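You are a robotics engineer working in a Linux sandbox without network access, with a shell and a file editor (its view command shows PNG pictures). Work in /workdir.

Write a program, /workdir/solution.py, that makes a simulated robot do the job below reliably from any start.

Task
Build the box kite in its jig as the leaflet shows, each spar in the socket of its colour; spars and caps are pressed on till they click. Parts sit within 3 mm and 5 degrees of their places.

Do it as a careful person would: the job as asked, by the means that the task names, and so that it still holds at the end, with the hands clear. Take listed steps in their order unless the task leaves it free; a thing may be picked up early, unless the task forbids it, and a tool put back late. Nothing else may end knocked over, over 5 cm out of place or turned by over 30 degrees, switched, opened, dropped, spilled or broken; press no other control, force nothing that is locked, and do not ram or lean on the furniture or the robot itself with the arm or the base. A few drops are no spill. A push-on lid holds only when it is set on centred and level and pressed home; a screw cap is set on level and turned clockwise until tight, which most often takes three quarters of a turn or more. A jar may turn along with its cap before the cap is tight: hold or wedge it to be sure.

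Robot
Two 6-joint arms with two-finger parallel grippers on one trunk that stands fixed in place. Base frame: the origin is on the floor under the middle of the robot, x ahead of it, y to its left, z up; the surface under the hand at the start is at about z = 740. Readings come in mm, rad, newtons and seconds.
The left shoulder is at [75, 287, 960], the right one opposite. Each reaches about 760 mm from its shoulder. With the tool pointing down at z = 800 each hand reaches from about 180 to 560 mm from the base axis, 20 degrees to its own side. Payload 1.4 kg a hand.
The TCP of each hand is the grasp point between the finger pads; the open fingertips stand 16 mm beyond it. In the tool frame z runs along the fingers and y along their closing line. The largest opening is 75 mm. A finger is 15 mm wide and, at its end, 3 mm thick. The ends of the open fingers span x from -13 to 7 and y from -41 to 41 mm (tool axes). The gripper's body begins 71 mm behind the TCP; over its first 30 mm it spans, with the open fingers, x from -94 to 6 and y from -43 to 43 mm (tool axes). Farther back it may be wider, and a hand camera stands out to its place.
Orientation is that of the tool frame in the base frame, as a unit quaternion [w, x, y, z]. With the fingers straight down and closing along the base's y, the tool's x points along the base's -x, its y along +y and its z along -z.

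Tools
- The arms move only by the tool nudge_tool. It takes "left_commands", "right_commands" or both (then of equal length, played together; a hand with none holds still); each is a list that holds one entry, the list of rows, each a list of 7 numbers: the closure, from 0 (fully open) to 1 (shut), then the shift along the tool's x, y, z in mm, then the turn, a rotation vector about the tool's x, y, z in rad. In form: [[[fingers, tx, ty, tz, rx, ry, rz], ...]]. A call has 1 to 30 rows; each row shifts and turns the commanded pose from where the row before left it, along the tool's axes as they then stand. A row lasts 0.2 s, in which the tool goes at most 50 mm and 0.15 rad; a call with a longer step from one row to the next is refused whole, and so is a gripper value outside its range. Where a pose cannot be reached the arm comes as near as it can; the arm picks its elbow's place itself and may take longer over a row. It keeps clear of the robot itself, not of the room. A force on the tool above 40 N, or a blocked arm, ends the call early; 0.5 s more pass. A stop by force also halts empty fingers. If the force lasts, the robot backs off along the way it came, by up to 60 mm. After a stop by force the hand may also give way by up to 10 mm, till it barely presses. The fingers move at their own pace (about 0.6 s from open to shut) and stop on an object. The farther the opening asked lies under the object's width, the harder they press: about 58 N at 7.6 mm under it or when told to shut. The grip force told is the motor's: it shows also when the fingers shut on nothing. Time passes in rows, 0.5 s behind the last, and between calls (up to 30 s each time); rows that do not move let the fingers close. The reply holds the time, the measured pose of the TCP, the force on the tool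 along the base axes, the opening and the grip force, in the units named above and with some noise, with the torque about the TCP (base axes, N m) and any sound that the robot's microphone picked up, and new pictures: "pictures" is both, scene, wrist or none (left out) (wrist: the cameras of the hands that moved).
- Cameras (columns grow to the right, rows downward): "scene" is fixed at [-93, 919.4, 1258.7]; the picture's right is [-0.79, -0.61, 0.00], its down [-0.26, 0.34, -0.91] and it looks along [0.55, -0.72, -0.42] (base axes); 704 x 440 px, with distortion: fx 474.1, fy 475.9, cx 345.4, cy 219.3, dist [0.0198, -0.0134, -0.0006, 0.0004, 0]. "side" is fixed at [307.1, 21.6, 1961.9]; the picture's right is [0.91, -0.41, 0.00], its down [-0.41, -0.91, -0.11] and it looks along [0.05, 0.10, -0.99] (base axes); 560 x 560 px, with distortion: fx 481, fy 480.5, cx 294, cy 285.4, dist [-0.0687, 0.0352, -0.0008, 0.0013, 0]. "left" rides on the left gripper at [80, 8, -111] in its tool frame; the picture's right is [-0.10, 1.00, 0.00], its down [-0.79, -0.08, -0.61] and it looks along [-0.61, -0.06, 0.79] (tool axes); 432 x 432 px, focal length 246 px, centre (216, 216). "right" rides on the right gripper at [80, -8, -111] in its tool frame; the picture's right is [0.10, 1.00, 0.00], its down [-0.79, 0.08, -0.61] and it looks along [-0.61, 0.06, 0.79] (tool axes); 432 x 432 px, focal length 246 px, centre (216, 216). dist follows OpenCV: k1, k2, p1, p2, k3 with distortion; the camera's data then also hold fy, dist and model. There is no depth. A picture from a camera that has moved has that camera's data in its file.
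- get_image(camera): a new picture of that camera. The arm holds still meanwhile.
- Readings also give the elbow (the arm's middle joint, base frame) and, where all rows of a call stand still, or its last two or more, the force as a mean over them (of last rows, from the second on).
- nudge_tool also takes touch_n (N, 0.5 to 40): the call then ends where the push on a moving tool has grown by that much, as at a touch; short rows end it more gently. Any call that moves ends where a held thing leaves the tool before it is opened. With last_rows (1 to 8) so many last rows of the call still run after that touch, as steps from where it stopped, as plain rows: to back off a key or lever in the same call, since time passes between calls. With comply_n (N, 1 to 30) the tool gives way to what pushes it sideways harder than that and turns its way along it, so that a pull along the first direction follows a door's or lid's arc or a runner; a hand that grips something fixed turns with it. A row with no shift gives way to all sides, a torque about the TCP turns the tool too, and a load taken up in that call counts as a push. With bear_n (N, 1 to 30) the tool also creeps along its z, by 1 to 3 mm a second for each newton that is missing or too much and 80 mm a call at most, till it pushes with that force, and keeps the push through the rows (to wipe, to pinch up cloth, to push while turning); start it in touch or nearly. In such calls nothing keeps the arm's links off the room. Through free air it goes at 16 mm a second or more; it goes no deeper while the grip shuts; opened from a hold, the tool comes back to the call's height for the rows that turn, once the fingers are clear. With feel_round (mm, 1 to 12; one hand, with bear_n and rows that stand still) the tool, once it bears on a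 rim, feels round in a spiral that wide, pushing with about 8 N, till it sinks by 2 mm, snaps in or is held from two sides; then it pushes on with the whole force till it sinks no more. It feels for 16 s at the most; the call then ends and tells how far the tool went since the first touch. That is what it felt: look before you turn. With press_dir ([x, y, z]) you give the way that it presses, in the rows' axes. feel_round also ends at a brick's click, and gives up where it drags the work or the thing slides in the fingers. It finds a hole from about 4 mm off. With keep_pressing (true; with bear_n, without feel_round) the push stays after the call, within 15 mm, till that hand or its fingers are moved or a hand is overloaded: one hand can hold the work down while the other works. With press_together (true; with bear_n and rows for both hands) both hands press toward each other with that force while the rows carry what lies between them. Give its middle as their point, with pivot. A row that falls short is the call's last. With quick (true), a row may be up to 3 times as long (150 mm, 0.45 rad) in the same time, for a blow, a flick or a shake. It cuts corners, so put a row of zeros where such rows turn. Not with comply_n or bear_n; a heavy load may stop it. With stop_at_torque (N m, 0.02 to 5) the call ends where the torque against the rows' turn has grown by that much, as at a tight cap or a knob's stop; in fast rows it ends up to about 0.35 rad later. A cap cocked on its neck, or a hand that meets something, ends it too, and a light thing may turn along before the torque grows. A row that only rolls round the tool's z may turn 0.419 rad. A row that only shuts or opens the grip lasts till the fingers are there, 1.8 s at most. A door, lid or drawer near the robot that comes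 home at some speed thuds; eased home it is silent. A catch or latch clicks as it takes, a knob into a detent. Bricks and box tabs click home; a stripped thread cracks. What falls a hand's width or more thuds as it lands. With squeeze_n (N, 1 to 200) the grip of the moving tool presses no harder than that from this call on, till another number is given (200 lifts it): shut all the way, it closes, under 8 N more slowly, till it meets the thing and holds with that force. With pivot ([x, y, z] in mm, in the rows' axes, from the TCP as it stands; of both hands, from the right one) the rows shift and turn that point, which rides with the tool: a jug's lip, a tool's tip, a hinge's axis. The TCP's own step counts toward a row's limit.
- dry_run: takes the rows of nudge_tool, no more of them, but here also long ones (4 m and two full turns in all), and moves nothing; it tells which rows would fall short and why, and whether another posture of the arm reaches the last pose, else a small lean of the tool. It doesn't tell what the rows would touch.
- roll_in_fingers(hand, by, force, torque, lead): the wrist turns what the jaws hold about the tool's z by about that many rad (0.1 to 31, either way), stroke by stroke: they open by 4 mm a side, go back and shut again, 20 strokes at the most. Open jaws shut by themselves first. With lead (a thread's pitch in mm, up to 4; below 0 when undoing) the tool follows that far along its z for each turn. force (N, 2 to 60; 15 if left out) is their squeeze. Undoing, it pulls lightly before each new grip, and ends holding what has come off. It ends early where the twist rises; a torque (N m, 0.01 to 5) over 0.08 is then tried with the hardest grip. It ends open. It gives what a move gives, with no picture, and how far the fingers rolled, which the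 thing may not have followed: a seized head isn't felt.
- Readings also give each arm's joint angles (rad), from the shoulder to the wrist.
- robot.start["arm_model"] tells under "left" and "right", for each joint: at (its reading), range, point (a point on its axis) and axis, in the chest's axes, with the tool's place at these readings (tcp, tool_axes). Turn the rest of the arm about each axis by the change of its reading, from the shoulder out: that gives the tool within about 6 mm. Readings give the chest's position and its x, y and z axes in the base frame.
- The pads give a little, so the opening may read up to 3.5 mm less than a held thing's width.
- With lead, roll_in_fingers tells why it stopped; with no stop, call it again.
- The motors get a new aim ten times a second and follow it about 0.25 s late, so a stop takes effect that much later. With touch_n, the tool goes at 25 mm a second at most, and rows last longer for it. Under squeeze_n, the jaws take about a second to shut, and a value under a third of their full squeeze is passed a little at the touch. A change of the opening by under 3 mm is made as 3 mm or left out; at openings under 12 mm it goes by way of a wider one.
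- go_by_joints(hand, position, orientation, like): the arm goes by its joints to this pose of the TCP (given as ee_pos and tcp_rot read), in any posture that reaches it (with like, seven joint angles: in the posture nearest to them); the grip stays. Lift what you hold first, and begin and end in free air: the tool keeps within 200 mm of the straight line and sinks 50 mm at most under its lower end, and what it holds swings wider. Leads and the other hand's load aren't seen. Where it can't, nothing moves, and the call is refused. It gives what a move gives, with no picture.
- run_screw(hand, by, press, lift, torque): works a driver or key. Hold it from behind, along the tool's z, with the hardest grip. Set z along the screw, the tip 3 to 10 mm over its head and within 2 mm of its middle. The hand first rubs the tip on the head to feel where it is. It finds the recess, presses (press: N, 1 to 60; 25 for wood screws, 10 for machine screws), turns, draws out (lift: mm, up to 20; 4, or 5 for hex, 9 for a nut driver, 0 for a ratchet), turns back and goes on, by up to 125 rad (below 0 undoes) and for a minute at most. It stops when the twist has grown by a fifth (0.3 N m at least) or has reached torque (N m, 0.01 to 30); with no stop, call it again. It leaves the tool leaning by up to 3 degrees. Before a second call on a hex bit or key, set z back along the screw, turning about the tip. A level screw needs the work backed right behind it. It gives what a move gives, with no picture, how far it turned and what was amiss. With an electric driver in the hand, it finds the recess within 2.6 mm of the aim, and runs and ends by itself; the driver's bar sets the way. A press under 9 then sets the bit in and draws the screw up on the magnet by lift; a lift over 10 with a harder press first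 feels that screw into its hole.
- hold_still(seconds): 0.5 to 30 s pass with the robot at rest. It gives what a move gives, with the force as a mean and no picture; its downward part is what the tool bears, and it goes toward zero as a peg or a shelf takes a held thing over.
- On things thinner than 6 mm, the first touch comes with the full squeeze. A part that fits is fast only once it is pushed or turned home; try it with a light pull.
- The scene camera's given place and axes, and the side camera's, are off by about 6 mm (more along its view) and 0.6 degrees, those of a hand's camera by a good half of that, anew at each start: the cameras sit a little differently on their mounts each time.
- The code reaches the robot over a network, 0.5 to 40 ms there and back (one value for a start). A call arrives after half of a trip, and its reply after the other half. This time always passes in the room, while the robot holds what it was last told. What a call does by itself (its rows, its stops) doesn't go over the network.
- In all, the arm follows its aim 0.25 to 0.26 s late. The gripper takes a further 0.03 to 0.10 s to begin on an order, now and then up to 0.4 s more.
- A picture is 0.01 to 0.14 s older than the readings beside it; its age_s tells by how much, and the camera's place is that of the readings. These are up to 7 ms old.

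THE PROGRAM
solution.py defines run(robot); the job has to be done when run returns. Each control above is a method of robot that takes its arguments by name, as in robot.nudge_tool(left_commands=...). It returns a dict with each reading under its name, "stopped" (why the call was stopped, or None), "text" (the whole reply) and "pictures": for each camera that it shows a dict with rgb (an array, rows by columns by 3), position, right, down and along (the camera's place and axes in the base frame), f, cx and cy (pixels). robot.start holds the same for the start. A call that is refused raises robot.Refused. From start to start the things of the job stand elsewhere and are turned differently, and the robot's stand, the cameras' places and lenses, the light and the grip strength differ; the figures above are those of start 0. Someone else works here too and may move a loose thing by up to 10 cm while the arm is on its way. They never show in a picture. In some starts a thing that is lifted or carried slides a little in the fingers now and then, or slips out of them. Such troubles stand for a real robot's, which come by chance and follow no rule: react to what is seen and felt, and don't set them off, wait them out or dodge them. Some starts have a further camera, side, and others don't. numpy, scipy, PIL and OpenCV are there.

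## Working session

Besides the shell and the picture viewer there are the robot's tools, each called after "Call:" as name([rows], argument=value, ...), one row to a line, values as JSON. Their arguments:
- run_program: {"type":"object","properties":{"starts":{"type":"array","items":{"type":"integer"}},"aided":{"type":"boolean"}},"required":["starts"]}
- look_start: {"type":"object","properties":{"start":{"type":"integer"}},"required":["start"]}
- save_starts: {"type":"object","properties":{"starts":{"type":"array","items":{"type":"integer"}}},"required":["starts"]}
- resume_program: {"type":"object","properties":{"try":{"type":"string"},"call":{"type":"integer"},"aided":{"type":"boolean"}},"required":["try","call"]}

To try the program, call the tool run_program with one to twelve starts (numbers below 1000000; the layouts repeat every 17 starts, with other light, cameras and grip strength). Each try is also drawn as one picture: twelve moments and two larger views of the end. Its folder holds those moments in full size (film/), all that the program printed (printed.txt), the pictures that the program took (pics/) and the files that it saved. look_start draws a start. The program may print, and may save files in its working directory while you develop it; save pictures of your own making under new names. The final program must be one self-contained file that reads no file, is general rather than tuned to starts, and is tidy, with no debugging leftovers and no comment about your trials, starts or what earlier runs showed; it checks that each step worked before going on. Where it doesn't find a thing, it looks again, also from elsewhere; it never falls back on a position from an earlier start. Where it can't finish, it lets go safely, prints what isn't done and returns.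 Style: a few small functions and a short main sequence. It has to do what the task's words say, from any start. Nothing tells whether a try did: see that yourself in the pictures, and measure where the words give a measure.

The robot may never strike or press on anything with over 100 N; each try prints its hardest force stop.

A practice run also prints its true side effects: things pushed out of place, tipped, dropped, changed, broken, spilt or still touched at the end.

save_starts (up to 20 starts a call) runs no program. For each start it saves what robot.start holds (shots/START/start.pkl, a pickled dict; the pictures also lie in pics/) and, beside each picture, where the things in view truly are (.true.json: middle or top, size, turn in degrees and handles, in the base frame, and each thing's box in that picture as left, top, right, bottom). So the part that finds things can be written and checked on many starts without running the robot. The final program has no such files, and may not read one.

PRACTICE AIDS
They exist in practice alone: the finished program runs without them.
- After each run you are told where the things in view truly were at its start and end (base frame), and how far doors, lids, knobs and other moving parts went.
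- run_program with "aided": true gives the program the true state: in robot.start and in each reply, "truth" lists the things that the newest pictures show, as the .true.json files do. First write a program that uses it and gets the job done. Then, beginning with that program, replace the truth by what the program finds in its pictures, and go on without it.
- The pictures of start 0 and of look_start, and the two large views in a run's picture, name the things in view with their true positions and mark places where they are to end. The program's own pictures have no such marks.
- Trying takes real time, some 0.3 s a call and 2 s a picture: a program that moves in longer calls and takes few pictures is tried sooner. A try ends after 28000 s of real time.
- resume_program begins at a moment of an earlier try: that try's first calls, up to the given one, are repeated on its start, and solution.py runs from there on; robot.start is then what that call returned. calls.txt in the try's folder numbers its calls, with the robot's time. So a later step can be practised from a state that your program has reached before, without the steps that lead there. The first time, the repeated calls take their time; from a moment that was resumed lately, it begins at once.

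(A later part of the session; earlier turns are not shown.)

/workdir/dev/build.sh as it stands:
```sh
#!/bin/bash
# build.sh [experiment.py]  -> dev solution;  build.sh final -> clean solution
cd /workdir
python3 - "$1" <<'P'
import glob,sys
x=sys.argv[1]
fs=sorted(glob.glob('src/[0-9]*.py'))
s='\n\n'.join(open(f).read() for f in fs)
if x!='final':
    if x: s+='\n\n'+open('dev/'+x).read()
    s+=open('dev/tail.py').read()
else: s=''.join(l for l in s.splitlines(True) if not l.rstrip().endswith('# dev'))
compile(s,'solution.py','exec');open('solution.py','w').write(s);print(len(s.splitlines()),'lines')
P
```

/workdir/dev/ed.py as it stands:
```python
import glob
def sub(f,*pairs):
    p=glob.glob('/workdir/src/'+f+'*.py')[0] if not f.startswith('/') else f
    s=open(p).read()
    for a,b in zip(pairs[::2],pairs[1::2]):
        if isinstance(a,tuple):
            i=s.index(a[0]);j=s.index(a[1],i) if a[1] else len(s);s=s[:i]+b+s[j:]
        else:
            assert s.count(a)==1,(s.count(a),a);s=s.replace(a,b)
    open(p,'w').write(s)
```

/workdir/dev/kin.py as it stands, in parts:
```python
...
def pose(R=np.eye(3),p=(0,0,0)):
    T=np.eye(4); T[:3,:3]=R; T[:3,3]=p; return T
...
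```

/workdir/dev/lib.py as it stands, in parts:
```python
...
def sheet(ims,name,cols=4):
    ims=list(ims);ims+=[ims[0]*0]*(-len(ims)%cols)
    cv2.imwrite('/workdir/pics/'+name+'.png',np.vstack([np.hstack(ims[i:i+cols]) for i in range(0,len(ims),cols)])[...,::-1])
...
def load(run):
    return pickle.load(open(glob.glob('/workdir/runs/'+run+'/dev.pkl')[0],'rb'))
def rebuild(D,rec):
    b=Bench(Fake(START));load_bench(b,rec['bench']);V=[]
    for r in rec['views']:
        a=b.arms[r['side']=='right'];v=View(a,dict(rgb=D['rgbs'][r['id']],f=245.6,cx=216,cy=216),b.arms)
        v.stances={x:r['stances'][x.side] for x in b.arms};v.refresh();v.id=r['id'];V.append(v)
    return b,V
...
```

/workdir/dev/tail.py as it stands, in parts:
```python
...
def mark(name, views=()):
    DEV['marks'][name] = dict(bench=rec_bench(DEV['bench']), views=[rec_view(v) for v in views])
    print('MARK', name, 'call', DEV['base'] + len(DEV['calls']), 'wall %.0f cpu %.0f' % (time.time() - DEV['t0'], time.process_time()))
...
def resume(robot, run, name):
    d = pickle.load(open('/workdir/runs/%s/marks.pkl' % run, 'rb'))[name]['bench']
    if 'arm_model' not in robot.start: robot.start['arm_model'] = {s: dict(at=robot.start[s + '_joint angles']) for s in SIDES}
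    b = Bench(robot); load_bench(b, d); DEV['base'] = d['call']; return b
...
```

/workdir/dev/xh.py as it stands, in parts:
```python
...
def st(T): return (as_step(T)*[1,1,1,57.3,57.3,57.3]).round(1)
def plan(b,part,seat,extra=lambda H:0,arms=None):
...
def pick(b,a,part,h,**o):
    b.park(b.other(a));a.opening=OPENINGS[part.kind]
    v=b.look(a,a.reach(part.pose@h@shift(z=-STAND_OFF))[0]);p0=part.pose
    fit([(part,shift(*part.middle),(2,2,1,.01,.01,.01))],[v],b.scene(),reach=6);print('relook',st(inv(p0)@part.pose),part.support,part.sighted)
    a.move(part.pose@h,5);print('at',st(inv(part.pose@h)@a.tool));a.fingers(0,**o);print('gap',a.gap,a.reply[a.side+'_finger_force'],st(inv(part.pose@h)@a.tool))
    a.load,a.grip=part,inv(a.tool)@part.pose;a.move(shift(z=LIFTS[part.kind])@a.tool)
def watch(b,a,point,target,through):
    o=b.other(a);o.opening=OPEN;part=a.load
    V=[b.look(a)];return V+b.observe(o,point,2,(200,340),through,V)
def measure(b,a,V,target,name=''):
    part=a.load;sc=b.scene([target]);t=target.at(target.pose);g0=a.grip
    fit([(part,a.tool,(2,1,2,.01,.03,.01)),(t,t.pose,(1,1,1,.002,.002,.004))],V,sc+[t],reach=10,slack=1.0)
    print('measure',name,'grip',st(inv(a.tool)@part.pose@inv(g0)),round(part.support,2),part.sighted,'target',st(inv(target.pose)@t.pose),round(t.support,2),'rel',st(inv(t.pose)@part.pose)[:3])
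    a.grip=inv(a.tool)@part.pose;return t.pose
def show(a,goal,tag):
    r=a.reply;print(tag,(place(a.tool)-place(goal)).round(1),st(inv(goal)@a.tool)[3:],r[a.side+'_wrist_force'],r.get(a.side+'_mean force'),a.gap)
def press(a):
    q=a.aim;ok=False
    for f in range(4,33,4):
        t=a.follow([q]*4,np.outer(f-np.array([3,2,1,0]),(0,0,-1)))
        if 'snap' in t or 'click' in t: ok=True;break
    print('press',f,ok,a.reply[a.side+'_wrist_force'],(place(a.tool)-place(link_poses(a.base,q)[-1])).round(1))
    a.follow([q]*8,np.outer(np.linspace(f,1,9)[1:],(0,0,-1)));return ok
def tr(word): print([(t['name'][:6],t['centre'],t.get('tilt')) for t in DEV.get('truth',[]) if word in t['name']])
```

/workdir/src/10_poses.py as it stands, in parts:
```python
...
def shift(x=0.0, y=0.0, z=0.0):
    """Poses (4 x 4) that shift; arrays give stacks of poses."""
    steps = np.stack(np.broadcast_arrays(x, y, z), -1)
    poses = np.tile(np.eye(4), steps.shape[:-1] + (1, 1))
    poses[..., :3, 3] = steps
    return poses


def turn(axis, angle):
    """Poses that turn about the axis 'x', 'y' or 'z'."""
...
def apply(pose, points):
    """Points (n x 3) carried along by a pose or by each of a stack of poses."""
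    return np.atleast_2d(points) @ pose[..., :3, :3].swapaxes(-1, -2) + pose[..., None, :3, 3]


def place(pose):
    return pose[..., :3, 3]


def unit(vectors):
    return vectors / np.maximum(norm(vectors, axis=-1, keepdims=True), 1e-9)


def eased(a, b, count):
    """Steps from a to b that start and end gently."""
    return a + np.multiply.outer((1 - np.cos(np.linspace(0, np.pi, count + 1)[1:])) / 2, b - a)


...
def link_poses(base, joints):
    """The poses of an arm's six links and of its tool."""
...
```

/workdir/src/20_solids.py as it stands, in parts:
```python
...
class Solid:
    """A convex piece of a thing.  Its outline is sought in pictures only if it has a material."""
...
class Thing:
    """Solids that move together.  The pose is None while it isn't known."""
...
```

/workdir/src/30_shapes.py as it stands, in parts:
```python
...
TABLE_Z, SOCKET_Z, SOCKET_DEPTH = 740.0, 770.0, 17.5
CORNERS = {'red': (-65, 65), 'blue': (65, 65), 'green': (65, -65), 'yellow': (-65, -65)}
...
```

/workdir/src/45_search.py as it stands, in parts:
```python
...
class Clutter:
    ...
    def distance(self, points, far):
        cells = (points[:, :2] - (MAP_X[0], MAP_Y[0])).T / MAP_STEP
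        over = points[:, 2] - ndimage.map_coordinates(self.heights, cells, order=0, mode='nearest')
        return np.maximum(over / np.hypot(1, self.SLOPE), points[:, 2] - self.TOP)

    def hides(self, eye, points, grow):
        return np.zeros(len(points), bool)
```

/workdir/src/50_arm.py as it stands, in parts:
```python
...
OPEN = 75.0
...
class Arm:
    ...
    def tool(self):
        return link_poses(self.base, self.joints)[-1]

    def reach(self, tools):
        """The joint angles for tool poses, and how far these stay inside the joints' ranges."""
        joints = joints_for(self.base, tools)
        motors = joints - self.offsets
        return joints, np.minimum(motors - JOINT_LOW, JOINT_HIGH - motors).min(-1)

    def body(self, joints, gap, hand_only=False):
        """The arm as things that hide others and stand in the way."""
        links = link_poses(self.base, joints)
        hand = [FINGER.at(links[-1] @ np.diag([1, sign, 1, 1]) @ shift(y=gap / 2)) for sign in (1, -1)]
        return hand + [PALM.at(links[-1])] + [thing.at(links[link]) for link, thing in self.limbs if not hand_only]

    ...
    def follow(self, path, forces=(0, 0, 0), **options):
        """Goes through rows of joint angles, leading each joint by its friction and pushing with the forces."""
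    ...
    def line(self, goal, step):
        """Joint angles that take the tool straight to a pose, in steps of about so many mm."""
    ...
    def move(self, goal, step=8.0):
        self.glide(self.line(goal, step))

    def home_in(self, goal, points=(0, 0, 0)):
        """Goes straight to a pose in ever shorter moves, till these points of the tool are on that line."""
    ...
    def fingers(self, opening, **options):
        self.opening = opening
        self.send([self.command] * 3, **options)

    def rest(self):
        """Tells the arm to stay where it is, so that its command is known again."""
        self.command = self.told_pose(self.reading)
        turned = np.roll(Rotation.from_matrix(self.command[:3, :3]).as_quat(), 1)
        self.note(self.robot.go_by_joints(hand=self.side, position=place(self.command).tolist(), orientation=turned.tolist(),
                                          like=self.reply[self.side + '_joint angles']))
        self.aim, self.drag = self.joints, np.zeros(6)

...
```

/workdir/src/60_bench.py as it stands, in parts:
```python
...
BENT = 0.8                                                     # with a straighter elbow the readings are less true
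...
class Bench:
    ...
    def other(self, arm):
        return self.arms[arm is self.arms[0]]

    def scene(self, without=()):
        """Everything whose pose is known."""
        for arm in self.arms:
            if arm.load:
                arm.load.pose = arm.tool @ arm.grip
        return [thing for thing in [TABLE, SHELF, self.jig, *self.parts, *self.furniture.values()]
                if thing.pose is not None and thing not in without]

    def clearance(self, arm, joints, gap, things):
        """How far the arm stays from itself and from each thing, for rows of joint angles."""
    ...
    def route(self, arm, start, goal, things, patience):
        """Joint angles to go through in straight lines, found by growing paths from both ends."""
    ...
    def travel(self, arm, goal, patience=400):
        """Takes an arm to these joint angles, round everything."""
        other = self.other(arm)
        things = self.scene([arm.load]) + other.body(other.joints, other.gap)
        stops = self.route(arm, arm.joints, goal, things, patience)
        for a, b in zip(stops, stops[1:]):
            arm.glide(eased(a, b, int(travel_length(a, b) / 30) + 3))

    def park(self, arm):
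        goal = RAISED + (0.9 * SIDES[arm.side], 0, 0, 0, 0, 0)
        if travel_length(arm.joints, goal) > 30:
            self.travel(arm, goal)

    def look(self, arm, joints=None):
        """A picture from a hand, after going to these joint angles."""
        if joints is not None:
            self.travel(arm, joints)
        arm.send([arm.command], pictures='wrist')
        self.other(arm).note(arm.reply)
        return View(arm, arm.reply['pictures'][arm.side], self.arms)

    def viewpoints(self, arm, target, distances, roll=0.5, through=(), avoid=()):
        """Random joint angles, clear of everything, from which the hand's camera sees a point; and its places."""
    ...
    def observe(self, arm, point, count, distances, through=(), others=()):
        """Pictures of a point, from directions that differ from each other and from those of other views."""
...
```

```bash
cd /workdir/dev; cat > d2.py <<'E'
from lib import *
D=load('020_start0')
f=[f for f in D['fits'] if f['who']=='measure'][-1]
b,V=rebuild(D,f)
o,a=b.arms
print(o.joints,a.joints,len(V))
point=place(b.jig.pose@shift(65,-65,8))
joints,eyes=b.viewpoints(o,point,(200,340),0.9,[a.load])
print(len(joints))
things=b.scene()+a.body(a.joints,a.gap)
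print([(t.name,round(float(g),1)) for t,g in zip([o.limbs[0][1]]+things,b.clearance(o,o.joints[None],75,things)[:,0]) if g<35])
t=time.time()
for k in np.argsort(norm(eyes-point,axis=1))[::8][:14]:
    t=time.time()
    try: r=len(b.route(o,o.joints,joints[k],things,200))
    except NoWay: r=None
    print(k,(eyes[k]-point).round(),joints[k],r,round(time.time()-t,2))
E
python3 d2.py; grep -n "" ../runs/020_start0/calls.txt | sed -n 140,156p
```

```text
[ 0.9  -0.25  1.55  1.3   0.01  0.01] [ 0.81  0.71  0.94  0.82 -0.57 -0.59] 1
12
[]
0 [-197.    9.   38.] [-0.94  0.63  2.08 -0.49  0.73 -0.08] 4 6.99
7 [-268.   20.   23.] [-1.04  0.44  2.47 -0.75  0.99  0.29] None 11.42
140:140 402.8 s nudge_tool
141:141 403.6 s nudge_tool
142:142 407.7 s nudge_tool
143:143 411.6 s nudge_tool
144:144 412.4 s nudge_tool
145:145 415.3 s nudge_tool
146:146 416.7 s nudge_tool
147:147 419.2 s nudge_tool
148:148 423.4 s nudge_tool
149:149 427.5 s nudge_tool
150:150 429.4 s nudge_tool
151:151 430.2 s nudge_tool
152:152 451.9 s nudge_tool
153:153 453.2 s nudge_tool
154:154 454.4 s nudge_tool
155:155 455.5 s nudge_tool
156:156 456.6 s nudge_tool
```

```bash
cd /workdir/dev; cat >> d2.py <<'E'
print('wide')
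joints,eyes=b.viewpoints(o,point,(200,480),0.9,[a.load])
print(len(joints))
for k in np.argsort(norm(eyes-point,axis=1))[::8][:14]:
    t=time.time()
    try: r=len(b.route(o,o.joints,joints[k],things,40))
    except NoWay: r=None
    print(k,(eyes[k]-point).round(),joints[k],r,round(time.time()-t,2))
import cProfile,pstats
pr=cProfile.Profile();pr.enable()
try: b.route(o,o.joints,joints[np.argsort(norm(eyes-point,axis=1))[0]],things,60)
except NoWay: pass
pr.disable();pstats.Stats(pr).sort_stats('tottime').print_stats(8)
E
sed -i 's/^for k in np.argsort(norm(eyes-point,axis=1))\[::8\]\[:14\]:$/for k in np.argsort(norm(eyes-point,axis=1))[::8][:14*(len(joints)>20)]:/' d2.py; python3 d2.py | cut -c1-150
```

```text
[ 0.9  -0.25  1.55  1.3   0.01  0.01] [ 0.81  0.71  0.94  0.82 -0.57 -0.59] 1
12
[]
wide
30
28 [-211.  -69.   35.] [-0.89  0.54  2.5  -1.11  0.86  1.02] None 3.63
11 [-109.  353.   83.] [ 0.25  0.24  2.24  0.27 -1.04 -1.37] 2 0.05
5 [-322.  116.  246.] [-0.87 -0.2   2.09  0.7   0.2   0.13] 3 0.53
18 [-417.  -24.  179.] [-1.29 -0.09  2.17  0.82  0.75  1.48] 3 0.21
         366205 function calls in 4.491 seconds

   Ordered by: internal time
   List reduced from 142 to 8 due to restriction <8>

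   ncalls  tottime  percall  cumtime  percall filename:lineno(function)
    24651    2.080    0.000    2.080    0.000 {method 'reduce' of 'numpy.ufunc' objects}
     3627    0.960    0.000    3.865    0.001 /workdir/src/20_solids.py:68(distance)
     4919    0.618    0.000    0.633    0.000 /workdir/src/10_poses.py:58(apply)
      117    0.154    0.001    4.442    0.038 /workdir/src/60_bench.py:35(clearance)
    11466    0.145    0.000    0.278    0.000 /workdir/src/20_solids.py:27(distance)
      117    0.043    0.000    0.043    0.000 {built-in method scipy.ndimage._nd_image.geometric_transform}
```

```bash
cd /workdir/dev; cat > d3.py <<'E'
from lib import *
D=load('020_start0')
f=[f for f in D['fits'] if f['who']=='measure'][-1]
self,V=rebuild(D,f)
arm,a=self.arms
target=place(self.jig.pose@shift(65,-65,8));roll=.9;distances=(200,480);through=[a.load]
def spread(low, high): return self.random.uniform(low, high, 4000)
bearing = np.arctan2(*(target - place(arm.base))[1::-1])
spots = place(arm.mount) + spread(*distances)[:, None] * unit(np.c_[spread(-0.4, -0.2), spread(-0.2, 0.2), spread(1, 1)])
tools = (shift(*target) @ turn('z', bearing + spread(-1.6, 1.6)) @ turn('y', np.pi - spread(-0.5, 1.4)) @ turn('z', spread(-roll, roll)) @ shift(*-spots.T))
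(joints, room), eyes, other = arm.reach(tools), place(tools @ arm.mount), self.other(arm)
good, robot = (room > 0.05) & (joints[:, 2] > BENT), other.body(other.joints, other.gap)
print(good.sum())
for thing in self.scene(through) + robot:
    n=good.sum();good[good] = ~thing.hides(target, eyes[good], 0.5)
    if n>good.sum(): print(thing.name,n-good.sum())
T=self.scene([arm.load]) + robot
c=self.clearance(arm, joints[good], OPEN, T)
print([(t.name,int((g<25).sum())) for t,g in zip([arm.limbs[0][1]]+T,c) if (g<25).any()],good.sum())
E
python3 d3.py
```

```text
1278
table 3
shelf 31
jig 5
red spar 23
blue spar 22
red cell 38
yellow cell 12
cap 1
right arm 3
[('table', 19), ('shelf', 68), ('jig', 13), ('red spar', 290), ('blue spar', 289), ('green spar', 325), ('red cell', 51), ('yellow cell', 42), ('tube', 2), ('cap', 3), ('cap', 2), ('cap', 5), ('cap', 4), ('board', 3), ('finger', 468), ('finger', 434), ('palm', 610), ('right arm', 11), ('right arm', 23), ('right arm', 276), ('right arm', 408), ('right arm', 390), ('right arm', 462), ('right arm', 498), ('right arm', 412)] 1140
```

```bash
cd /workdir/dev; python3 - <<'E'
from ed import sub
sub('20','''        local = apply(inv(self.pose), points)
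        gaps = np.maximum(self.low - local, local - self.high).max(-1)
        near = gaps < far
        gaps[near] = np.min([solid.distance(local[near]) for solid in self.solids], 0)
''','''        back = inv(self.pose)
        local = back[:3, :3] @ points.T + back[:3, 3:]
        gaps = np.maximum(self.low[:, None] - local, local - self.high[:, None]).max(0)
        near = gaps < far
        if near.any():
            gaps[near] = np.min([solid.distance(local.T[near]) for solid in self.solids], 0)
''','''(points @ self.faces[:, :3].T + self.faces[:, 3]).max(-1)''','''(self.faces[:, :3] @ points.T + self.faces[:, 3:]).max(0)''')
sub('60','''unit(np.c_[spread(-0.4, -0.2), spread(-0.2, 0.2),''','''unit(np.c_[spread(-0.45, -0.2), spread(-0.3, 0.3),''','''        good &= np.cumsum(good) <= 300
''','')
E
sed -i 's/^print(len(joints))/print(len(joints),time.process_time())/' d2.py; python3 d2.py | cut -c1-150
```

```text
[ 0.9  -0.25  1.55  1.3   0.01  0.01] [ 0.81  0.71  0.94  0.82 -0.57 -0.59] 1
61 2.536595062
[]
15 [-181.  -80.   30.] [-0.92  0.66  1.93 -0.33  0.96  0.62] None 3.6
54 [-201.  -84.   14.] [-0.99  0.73  1.75  0.44  1.25  1.36] None 4.38
47 [-225.    4.   37.] [-0.92  0.55  2.11 -0.26  0.85  0.31] None 2.76
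42 [-231.   22.   68.] [-0.98  0.57  2.02 -0.1   0.91  0.04] 4 1.5
28 [-242.   35.   47.] [-0.96  0.45  2.29 -0.43  0.94  0.17] 4 1.81
38 [-241.  -73.   59.] [-1.04  0.68  1.65  0.58  1.13  1.02] None 3.12
24 [-251.   20.  119.] [-0.94  0.48  1.87  0.38  0.63  0.23] 4 1.18
43 [-265.  -71.   89.] [-0.91  0.22  2.47 -0.29  0.71  1.47] None 3.56
wide
150 28.839490629
119 [-141. -141.   33.] [-0.93  1.08  0.99  1.09  1.19  1.59] None 1.03
65 [-199. -116.   33.] [-0.95  0.81  1.51  0.68  1.03  1.43] None 0.9
79 [-241.  -45.   39.] [-1.02  0.68  1.79  0.34  1.12  0.79] None 0.83
114 [-235.  -80.   73.] [-0.91  0.47  1.95  0.51  0.87  1.57] None 0.82
139 [-263.  -73.   51.] [-1.11  0.9   1.39  0.86  1.16  0.91] None 0.94
26 [-268. -156.   85.] [-1.11  0.74  1.42  0.77  0.94  1.3 ] None 0.85
21 [-212.  292.  109.] [ 0.14 -0.1   2.56 -0.14 -0.68 -0.41] 2 0.02
7 [-88. 373.  72.] [ 0.33  0.47  1.93  0.41 -1.13 -1.13] 2 0.02
100 [-53. 294. 268.] [-0.08  0.63  1.    1.39 -0.48 -0.99] 2 0.02
30 [-124.  364.  136.] [ 0.25  0.69  1.44  1.12 -0.8  -0.87] 2 0.01
135 [-34. 411.  66.] [ 0.36  0.77  1.46  1.17 -1.08 -1.93] 2 0.02
50 [-160.  229.  328.] [-0.1   0.44  1.15  1.35 -0.22 -0.09] 2 0.01
107 [-114.  385.  189.] [ 0.25  0.43  1.53  1.23 -0.79 -1.33] 2 0.01
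48 [-401.    6.  197.] [-1.29  0.24  1.8   1.2   0.86  1.08] 3 0.2
         284257 function calls in 1.705 seconds

   Ordered by: internal time
   List reduced from 142 to 8 due to restriction <8>

   ncalls  tottime  percall  cumtime  percall filename:lineno(function)
     3441    0.676    0.000    1.039    0.000 /workdir/src/20_solids.py:68(distance)
    15809    0.206    0.000    0.206    0.000 {method 'reduce' of 'numpy.ufunc' objects}
      111    0.164    0.001    1.659    0.015 /workdir/src/60_bench.py:35(clearance)
     2333    0.106    0.000    0.134    0.000 /workdir/src/20_solids.py:27(distance)
      111    0.042    0.000    0.042    0.000 {built-in method scipy.ndimage._nd_image.geometric_transform}
     1226    0.038    0.000    0.042    0.000 /workdir/src/10_poses.py:58(apply)
```

```bash
cd /workdir/dev; python3 - <<'E'
from ed import sub
sub('60','''        merit, views = -norm(eyes - point, axis=1) / 400, []
        for _ in range(count + 5):''','''        merit, views = np.minimum(eyes[:, 2] - TABLE_Z - 180, 0) / 150 - norm(eyes - point, axis=1) / 400, []
        for _ in range(count + 15):''','patience=40','patience=25')
E
cat > x5b.py <<'E'
def run(robot):
    b=resume(robot,'017_start0','cal2')
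    for part in [b.parts[k] for k in (1,2,0,3)]:
        rel=shift(*CORNERS[part.colour],-SOCKET_DEPTH)
        a,h,s=plan(b,part,b.jig.pose@rel,lambda H:np.arccos(-H[:,2,2]));pick(b,a,part,h)
        seat=b.jig.pose@rel@s
        b.travel(a,a.reach(shift(z=50)@seat@inv(a.grip))[0]);a.move(shift(z=35)@seat@inv(a.grip),4)
        V=watch(b,a,place(seat)+(0,0,26),b.jig,[part]);print([(place(v.camera)-place(seat)).round() for v in V]);seat=measure(b,a,V,b.jig)@rel@s
        goal=seat@inv(a.grip);a.move(shift(z=32)@goal,2);a.home_in(shift(z=20)@goal,place(a.grip))
        a.follow(a.line(goal,2));show(a,goal,'in');b.park(b.other(a));press(a)
        a.fingers(25);a.load=None;part.pose=b.jig.pose@rel;part.seat=rel;a.move(a.tool@shift(z=-45));b.look(a);tr('spar')
    mark('spars')
    b.park(a);print(a.trim*1000,a.friction*1000);r=a.reading;a.rest();print((a.reading-r)*1000)
    for k in range(3):
        b.observe(a,place(b.jig.pose)+(0,0,200),1,(200,400));print(a.trim*1000,a.friction*1000);b.park(a)
E
sed -i 's/(200,340)/(200,460)/' xh.py; cat xh.py x5b.py > x5.py; ./build.sh x5.py
```

```text
1197 linesTraceback (most recent call last):
  File "<stdin>", line 2, in <module>
  File "/workdir/dev/ed.py", line 9, in sub
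    assert s.count(a)==1,(s.count(a),a);s=s.replace(a,b)
           ^^^^^^^^^^^^^
AssertionError: (2, 'patience=40')
```

Call:
resume_program(try="017_start0", call=82, aided=true)

```text
start 0: the program ran to its end; ended at 564 s after 133 calls; force stops 0; side effects: none; picture: runs/021_start0/film.png
truly, at the start (base frame, mm): spacer tube middle [444.0, -102.0, 778.0], turned -95.0 degrees; spacer tube middle [441.0, -145.0, 778.0], turned -95.0 degrees; spacer tube middle [437.0, -189.0, 778.0], turned -95.0 degrees; spacer tube middle [434.0, -233.0, 778.0], turned -95.0 degrees; red sail cell middle [329.0, 305.0, 777.0], turned -99.0 degrees; yellow sail cell middle [519.0, 346.0, 777.0], turned -92.0 degrees; head cross middle [321.0, 513.0, 748.0], turned 114.0 degrees; red long spar middle [572.0, -100.0, 876.0], turned -66.0 degrees; end cap middle [261.0, 37.0, 748.0], turned 165.0 degrees; yellow long spar middle [608.0, -181.0, 876.0], turned -66.0 degrees; end cap middle [298.0, 88.0, 748.0], turned 56.0 degrees; green long spar middle [554.0, -60.0, 876.0], turned -66.0 degrees; end cap middle [366.0, -19.0, 749.0], turned 63.0 degrees; blue long spar middle [590.0, -140.0, 876.0], turned -66.0 degrees; end cap middle [258.0, 141.0, 749.0], turned 45.0 degrees; red rung middle [326.0, -448.0, 782.0], turned -90.0 degrees
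truly, at the end (base frame, mm): spacer tube middle [444.0, -102.0, 778.0], turned -95.0 degrees; spacer tube middle [441.0, -145.0, 778.0], turned -95.0 degrees; spacer tube middle [437.0, -189.0, 778.0], turned -95.0 degrees; spacer tube middle [434.0, -233.0, 778.0], turned -95.0 degrees; red sail cell middle [329.0, 305.0, 777.0], turned -99.0 degrees; yellow sail cell middle [519.0, 346.0, 777.0], turned -92.0 degrees; head cross middle [321.0, 513.0, 748.0], turned 114.0 degrees; red long spar middle [355.0, 180.0, 881.0], turned 20.0 degrees; end cap middle [261.0, 37.0, 748.0], turned 165.0 degrees; yellow long spar middle [355.0, 50.0, 881.0], turned -71.0 degrees; end cap middle [298.0, 88.0, 748.0], turned 56.0 degrees; green long spar middle [485.0, 50.0, 881.0], turned -70.0 degrees; end cap middle [366.0, -19.0, 749.0], turned 63.0 degrees; blue long spar middle [485.0, 180.0, 881.0], turned -40.0 degrees; end cap middle [258.0, 141.0, 749.0], turned 45.0 degrees
 881.0], 0), ('yellow', [607.0, -178.0, 876.0], 2), ('green ', [484.0, 49.0, 881.0], 0), ('blue l', [484.0, 179.0, 881.0], 0)]
plan yellow spar 1.04 right [ -3.06   0.   222.57] 50.0
relook [ 2.2  0.   1.5 -0.9  0.2 -0. ] 0.8381352298223501 181
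at [ 1.1 -1.1  0.5 -0.1  0.4  0. ]
gap 4.3 58.0 [-0.1 -2.8  1.1  0.5 -0.1  0.2]
[array([-141.,  -11.,  265.]), array([-80., 294., 103.]), array([-43., 240., 224.])]
measure  grip [ 3.3 -3.9 -4.3  0.1 -0.8 -0.2] 0.86 450 target [-0.4 -1.4 -0.3 -0.  -0.1 -0.1] 0.77 rel [-65.8 -67.4  19.3]
0.3 0.9 1.0 1.9 3.1 2.5 3.6 2.3 in [0.5 0.7 1.5] [-0.2 -0.1  0.2] [1.0, 0.8, 2.9] None 4.3
  [209] heard: snap
press 12 True [0.8, -2.0, 14.6] [-0.9  0.1 -1.9]
[('red lo', [355.0, 180.0, 881.0], 0), ('yellow', [355.0, 50.0, 881.0], 0), ('green ', [485.0, 50.0, 881.0], 0), ('blue l', [485.0, 180.0, 881.0], 0)]
MARK spars call 213 wall 285 cpu 11
  [214] right hand out of reach, approached as far as the arm can: row 19 (row 19: the arm can't take that pose from this posture; short by 21.0 mm and 0.035 rad)
STOP None : [1.155, -0.592, 0.0, 1.075, 1.044, 2.082, 0.387]
right_elbow: [9.1, -416.0, 1178.9]
right hand out of reach, approached as far as the arm can: row 19 (row 19: the arm can't take that pose from this posture; short by 21.0 mm and 0.035 rad)
right joints allow a turn about the tool's z of: [0.0, 0.0]
chest position: [-0.0, -0.0, 959.9]
chest axes: [[1.0, 0.0, 0.0], [0.0, 1.0, 0.0], [0.0, 0.0, 1.0]]
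Traceback (most recent call last):
  File "solution.py", line 1194, in run
    try: _run(Spy(robot))
         ~~~~^^^^^^^^^^^^
  File "solution.py", line 1137, in run
    b.park(a);print(a.trim*1000,a.friction*1000);r=a.reading;a.rest();print((a.reading-r)*1000)
    ~~~~~~^^^
  File "solution.py", line 804, in park
    self.travel(arm, goal)
    ~~~~~~~~~~~^^^^^^^^^^^
  File "solution.py", line 799, in travel
    arm.glide(eased(a, b, int(travel_length(a, b) / 30) + 3))
    ~~~~~~~~~^^^^^^^^^^^^^^^^^^^^^^^^^^^^^^^^^^^^^^^^^^^^^^^^
  File "solution.py", line 646, in glide
    self.follow([*path, path[-1]])
    ~~~~~~~~~~~^^^^^^^^^^^^^^^^^^^
  File "solution.py", line 641, in follow
    return self.send(self.told_pose(np.clip(commands, JOINT_LOW, JOINT_HIGH)), **options)
           ~~~~~~~~~^^^^^^^^^^^^^^^^^^^^^^^^^^^^^^^^^^^^^^^^^^^^^^^^^^^^^^^^^^^^^^^^^^^^^
  File "solution.py", line 702, in send
    raise Trouble('the %s arm was stopped' % self.side)
<run_path>.Trouble: the right arm was stopped
MARK end call 215 wall 288 cpu 11
```

```bash
cd /workdir/dev; python3 - <<'E'
from ed import sub
sub('60','''        merit, views = -norm(eyes - point, axis=1) / 400, []
        for _ in range(count + 5):''','''        merit, views = np.minimum(eyes[:, 2] - TABLE_Z - 180, 0) / 150 - norm(eyes - point, axis=1) / 400, []
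        for _ in range(count + 15):''','patience=40)','patience=25)',
'''        shoulder, elbow = (place(link)[:, None] for link in link_poses(arm.base, joints)[1:3])
''','''        links = link_poses(arm.base, joints)
        shoulder, elbow = place(links[1])[:, None], place(links[2])[:, None]
        off_axis = ((place(links[4]) - place(links[0])) * links[0][:, :3, 0]).sum(1)
''','''        gaps = [(norm(hand - along * unit(elbow - shoulder), axis=-1) - radii[radii < 20]).min(1) - 45]
''','''        off_arm = (norm(hand - along * unit(elbow - shoulder), axis=-1) - radii[radii < 20]).min(1)
        gaps = [np.minimum(off_arm - 45, off_axis - 70)]
''')
sub('50',('    def home_in','    def fingers'),'''    def home_in(self, goal, points):
        """Comes down to a pose by the same way again and again, till these points of the tool arrive exactly."""
        joints, above = self.reach(shift(z=[0, 12]) @ goal)[0]
        start = joints + np.sign(above - joints) * np.maximum(abs(above - joints), 0.012)
        for _ in range(5):
            self.follow([*eased(self.aim, start, 4), *eased(start, joints, 6), joints])
            off = norm(apply(self.tool, points) - apply(goal, points), axis=1).max()
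            print('%.1f' % off, ((joints - self.joints) * 1000).round(1), end=' ')  # dev
            if off < 0.7:
                break
            self.trim = self.trim + 0.9 * np.clip(joints - self.joints, -0.02, 0.02)

''')
E
cat > x6b.py <<'E'
def run(robot):
    b=resume(robot,'021_start0','spars')
    part=b.parts[4];TOP=257-SOCKET_DEPTH
    a,h,s=plan(b,part,b.jig.pose@shift(z=TOP-30));pick(b,a,part,h)
    seat=b.jig.pose@shift(z=TOP)@s
    b.travel(a,a.reach(shift(z=35)@seat@inv(a.grip))[0]);a.move(shift(z=18)@seat@inv(a.grip),4)
    kite=Thing('kite',[Solid(apply(p.seat,x.corners),x.material) for p in b.parts[:4] for x in p.solids],b.jig.pose)
    V=watch(b,a,place(seat)+(0,0,10),b.jig,[part]);print([(place(v.camera)-place(seat)).round() for v in V])
    keep=[p.pose for p in b.parts[:4]]
    for p in b.parts[:4]: p.pose=None
    seat=measure(b,a,V,kite)@shift(z=TOP)@s
    for p,k in zip(b.parts,keep): p.pose=k
    tr('red sail');print(part.middle,st(part.pose))
    goal=seat@inv(a.grip);a.home_in(shift(z=4)@goal,apply(a.grip,[(*c,0) for c in CORNERS.values()]))
    mark('hover')
    g=shift(z=-8)@goal;a.follow(a.line(g,1.5));show(a,g,'in');b.look(b.other(a));tr('red sail')
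    q=a.aim;a.follow([q]*6,np.outer(np.linspace(0,4,6),(0,0,-1)));show(a,g,'in');b.look(b.other(a));tr('red sail')
    g=shift(z=-30)@goal;a.follow([q]*4,np.outer(np.linspace(3,0,4),(0,0,-1)));a.follow(a.line(g,2));show(a,g,'in');b.look(b.other(a));tr('red sail')
    mark('threaded')
    a.fingers(24);b.look(b.other(a));tr('red sail');a.load=None;part.pose=b.jig.pose;part.seat=np.eye(4);a.move(a.tool@shift(z=-45));b.look(a);tr('red sail')
    mark('red')
E
cat xh.py x6b.py > x6.py; ./build.sh x6.py
```

```text
1207 lines
```

Call:
resume_program(try="021_start0", call=213, aided=true)

```text
start 0: the program ran to its end; ended at 636 s after 32 calls; force stops 0; side effects: none; picture: runs/022_start0/film.png
truly, at the start (base frame, mm): spacer tube middle [444.0, -102.0, 778.0], turned -95.0 degrees; spacer tube middle [441.0, -145.0, 778.0], turned -95.0 degrees; spacer tube middle [437.0, -189.0, 778.0], turned -95.0 degrees; spacer tube middle [434.0, -233.0, 778.0], turned -95.0 degrees; red sail cell middle [329.0, 305.0, 777.0], turned -99.0 degrees; yellow sail cell middle [519.0, 346.0, 777.0], turned -92.0 degrees; head cross middle [321.0, 513.0, 748.0], turned 114.0 degrees; red long spar middle [572.0, -100.0, 876.0], turned -66.0 degrees; end cap middle [261.0, 37.0, 748.0], turned 165.0 degrees; yellow long spar middle [608.0, -181.0, 876.0], turned -66.0 degrees; end cap middle [298.0, 88.0, 748.0], turned 56.0 degrees; green long spar middle [554.0, -60.0, 876.0], turned -66.0 degrees; end cap middle [366.0, -19.0, 749.0], turned 63.0 degrees; blue long spar middle [590.0, -140.0, 876.0], turned -66.0 degrees; end cap middle [258.0, 141.0, 749.0], turned 45.0 degrees; red rung middle [326.0, -448.0, 782.0], turned -90.0 degrees
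truly, at the end (base frame, mm): spacer tube middle [444.0, -102.0, 778.0], turned -95.0 degrees; spacer tube middle [441.0, -145.0, 778.0], turned -95.0 degrees; spacer tube middle [437.0, -189.0, 778.0], turned -95.0 degrees; spacer tube middle [434.0, -233.0, 778.0], turned -95.0 degrees; red sail cell middle [420.0, 116.0, 807.0], turned -91.0 degrees; yellow sail cell middle [519.0, 346.0, 777.0], turned -92.0 degrees; head cross middle [321.0, 513.0, 748.0], turned 114.0 degrees; red long spar middle [356.0, 181.0, 881.0], turned 19.0 degrees; end cap middle [261.0, 37.0, 748.0], turned 165.0 degrees; yellow long spar middle [355.0, 51.0, 881.0], turned -71.0 degrees; end cap middle [298.0, 88.0, 748.0], turned 56.0 degrees; green long spar middle [485.0, 50.0, 881.0], turned -70.0 degrees; end cap middle [366.0, -19.0, 749.0], turned 63.0 degrees; blue long spar middle [486.0, 180.0, 881.0], turned -41.0 degrees; end cap middle [258.0, 141.0, 749.0], turned 45.0 degrees; foot cross middle [420.0, 115.0, 759.0], turned -90.0 degrees
plan red cell 0.45 right [65.    3.06 60.57] 50.0
relook [-0.3  0.2 -0.2 -0.   0.1 -0.1] 0.7312722448932705 275
at [-0.3  0.7 -0.4 -0.1  0.1 -0. ]
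gap 1.1 57.8 [-0.2  0.3 -0.4  0.1  0.  -0. ]
[array([ -57., -143.,   87.]), array([-205.,  134.,  136.]), array([-52., 249.,  25.])]
measure  grip [-0.2  0.7  0.1  0.3 -0.5 -0. ] 0.69 662 target [-0.6 -0.3 -0.6 -0.   0.  -0.2] 0.76 rel [ -2.9  -0.7 256.3]
[('red sa', [417.0, 114.0, 1062.0], 1)]
[ 414.93  114.56 1063.23] [ 414.7  114.4 1025.7   -0.5   -0.5 -180. ]
2.8 [-2.6  6.2 -9.5  1.3 -1.2  1. ] 2.2 [-2.   0.4  5.6 -2.4  3.8  0.7] 1.7 [ 2.2  1.2 -6.   0.  -4.7 -5.3] 2.0 [ 2.5  0.2  0.6  2.2 -1.1 -1.7] 1.8 [ 2.7  0.3  3.6 -3.7 -1.   5.1] MARK hover call 234 wall 51 cpu 2
in [ 0.7  0.2 -2. ] [0.1 0.5 0.6] [4.9, 3.1, 1.9] None 1.1
[('red sa', [420.0, 114.0, 1035.0], 1)]
in [ -0.   -4.7 -12. ] [0.1 2.3 0.9] [5.5, 4.8, 4.2] None 1.1
[('red sa', [418.0, 110.0, 1025.0], 3)]
in [ 1.8  0.2 -0.4] [0.8 0.8 0.1] [3.5, 2.4, 2.0] None 1.1
[('red sa', [421.0, 114.0, 1016.0], 1)]
MARK threaded call 241 wall 68 cpu 2
  [242] heard: thud
[('red sa', [420.0, 116.0, 807.0], 0)]
[('red sa', [420.0, 116.0, 807.0], 0)]
MARK red call 245 wall 72 cpu 2
MARK end call 245 wall 72 cpu 2
```

View /workdir/runs/022_start0/film.png

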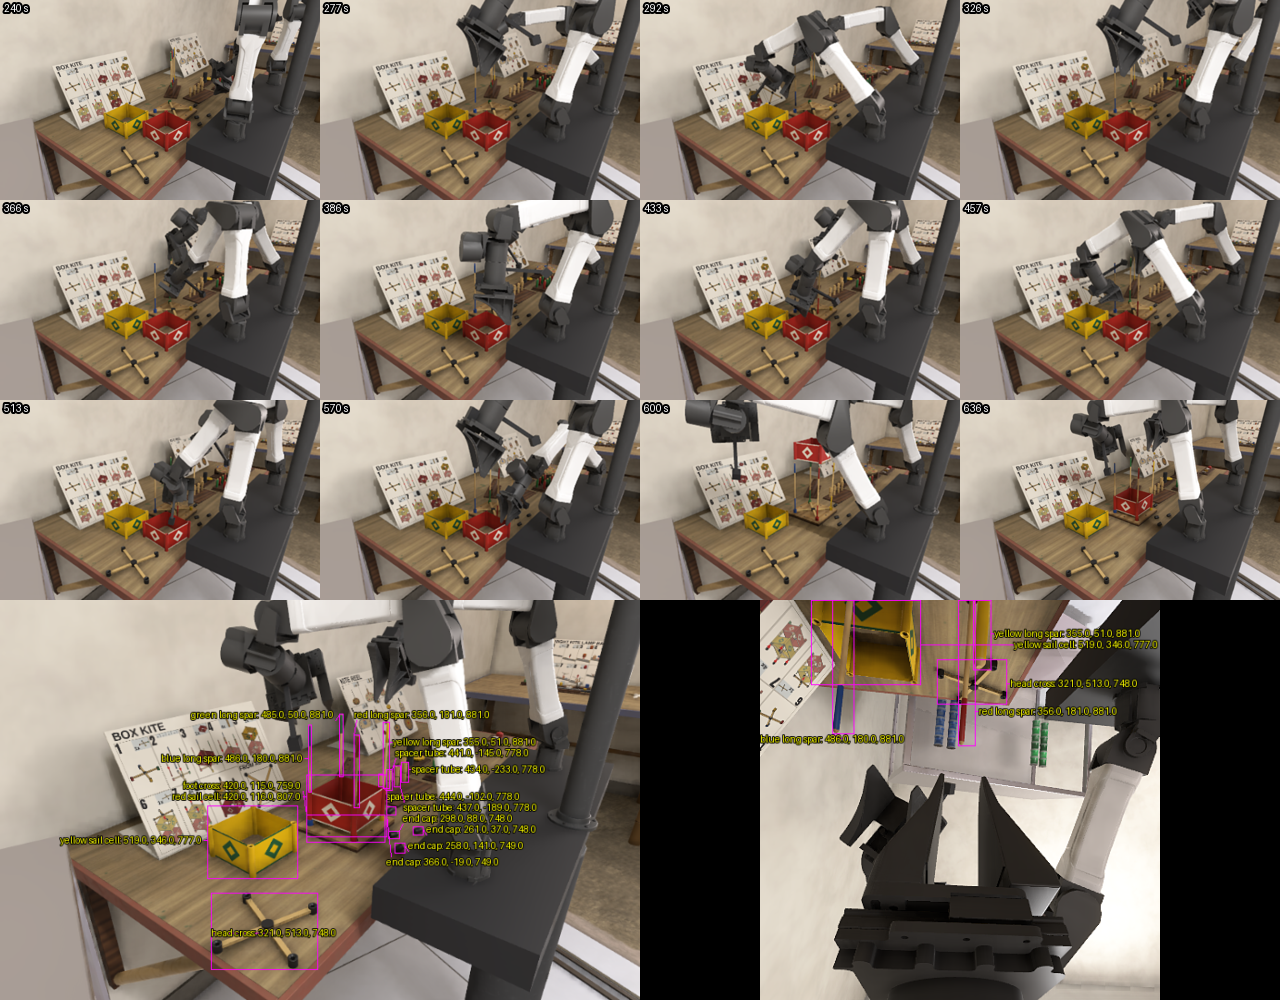

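```bash
cd /workdir; ls pics | head -50; cd dev; cat > d4.py <<'E'
from lib import *
best=[]
for run in ('021_start0','022_start0','017_start0','017_start7'):
    D=load(run)
    for f in D['fits']:
        if f['who'] in('measure','sight_jig','pick'):
            for r in f['views']: best.append((run,r['id']))
    for i,im in enumerate(D['rgbs']):
        g=im[:200].astype(int);w=((g.min(-1)>170)&(np.ptp(g,axis=-1)<30)).mean();e=cv2.Canny(im[:200],100,200).mean()
        best.append((w*e,im))
b=sorted([x for x in best if not isinstance(x[0],str)],key=lambda x:-x[0])
sheet([cv2.resize(x[1][::-1,::-1][132:],None,fx=1.6,fy=1.6,interpolation=cv2.INTER_CUBIC) for x in b[:4]],'c1',2)
E
python3 d4.py
```

```text
all_scene_a.png
all_scene_b.png
all_side_b.png
b1.png
b2.png
b3.png
b5.png
c1.png
e1.png
grip5.png
mont.png
s0_leaf.png
s0_scene.png
w3.png
z.png
```

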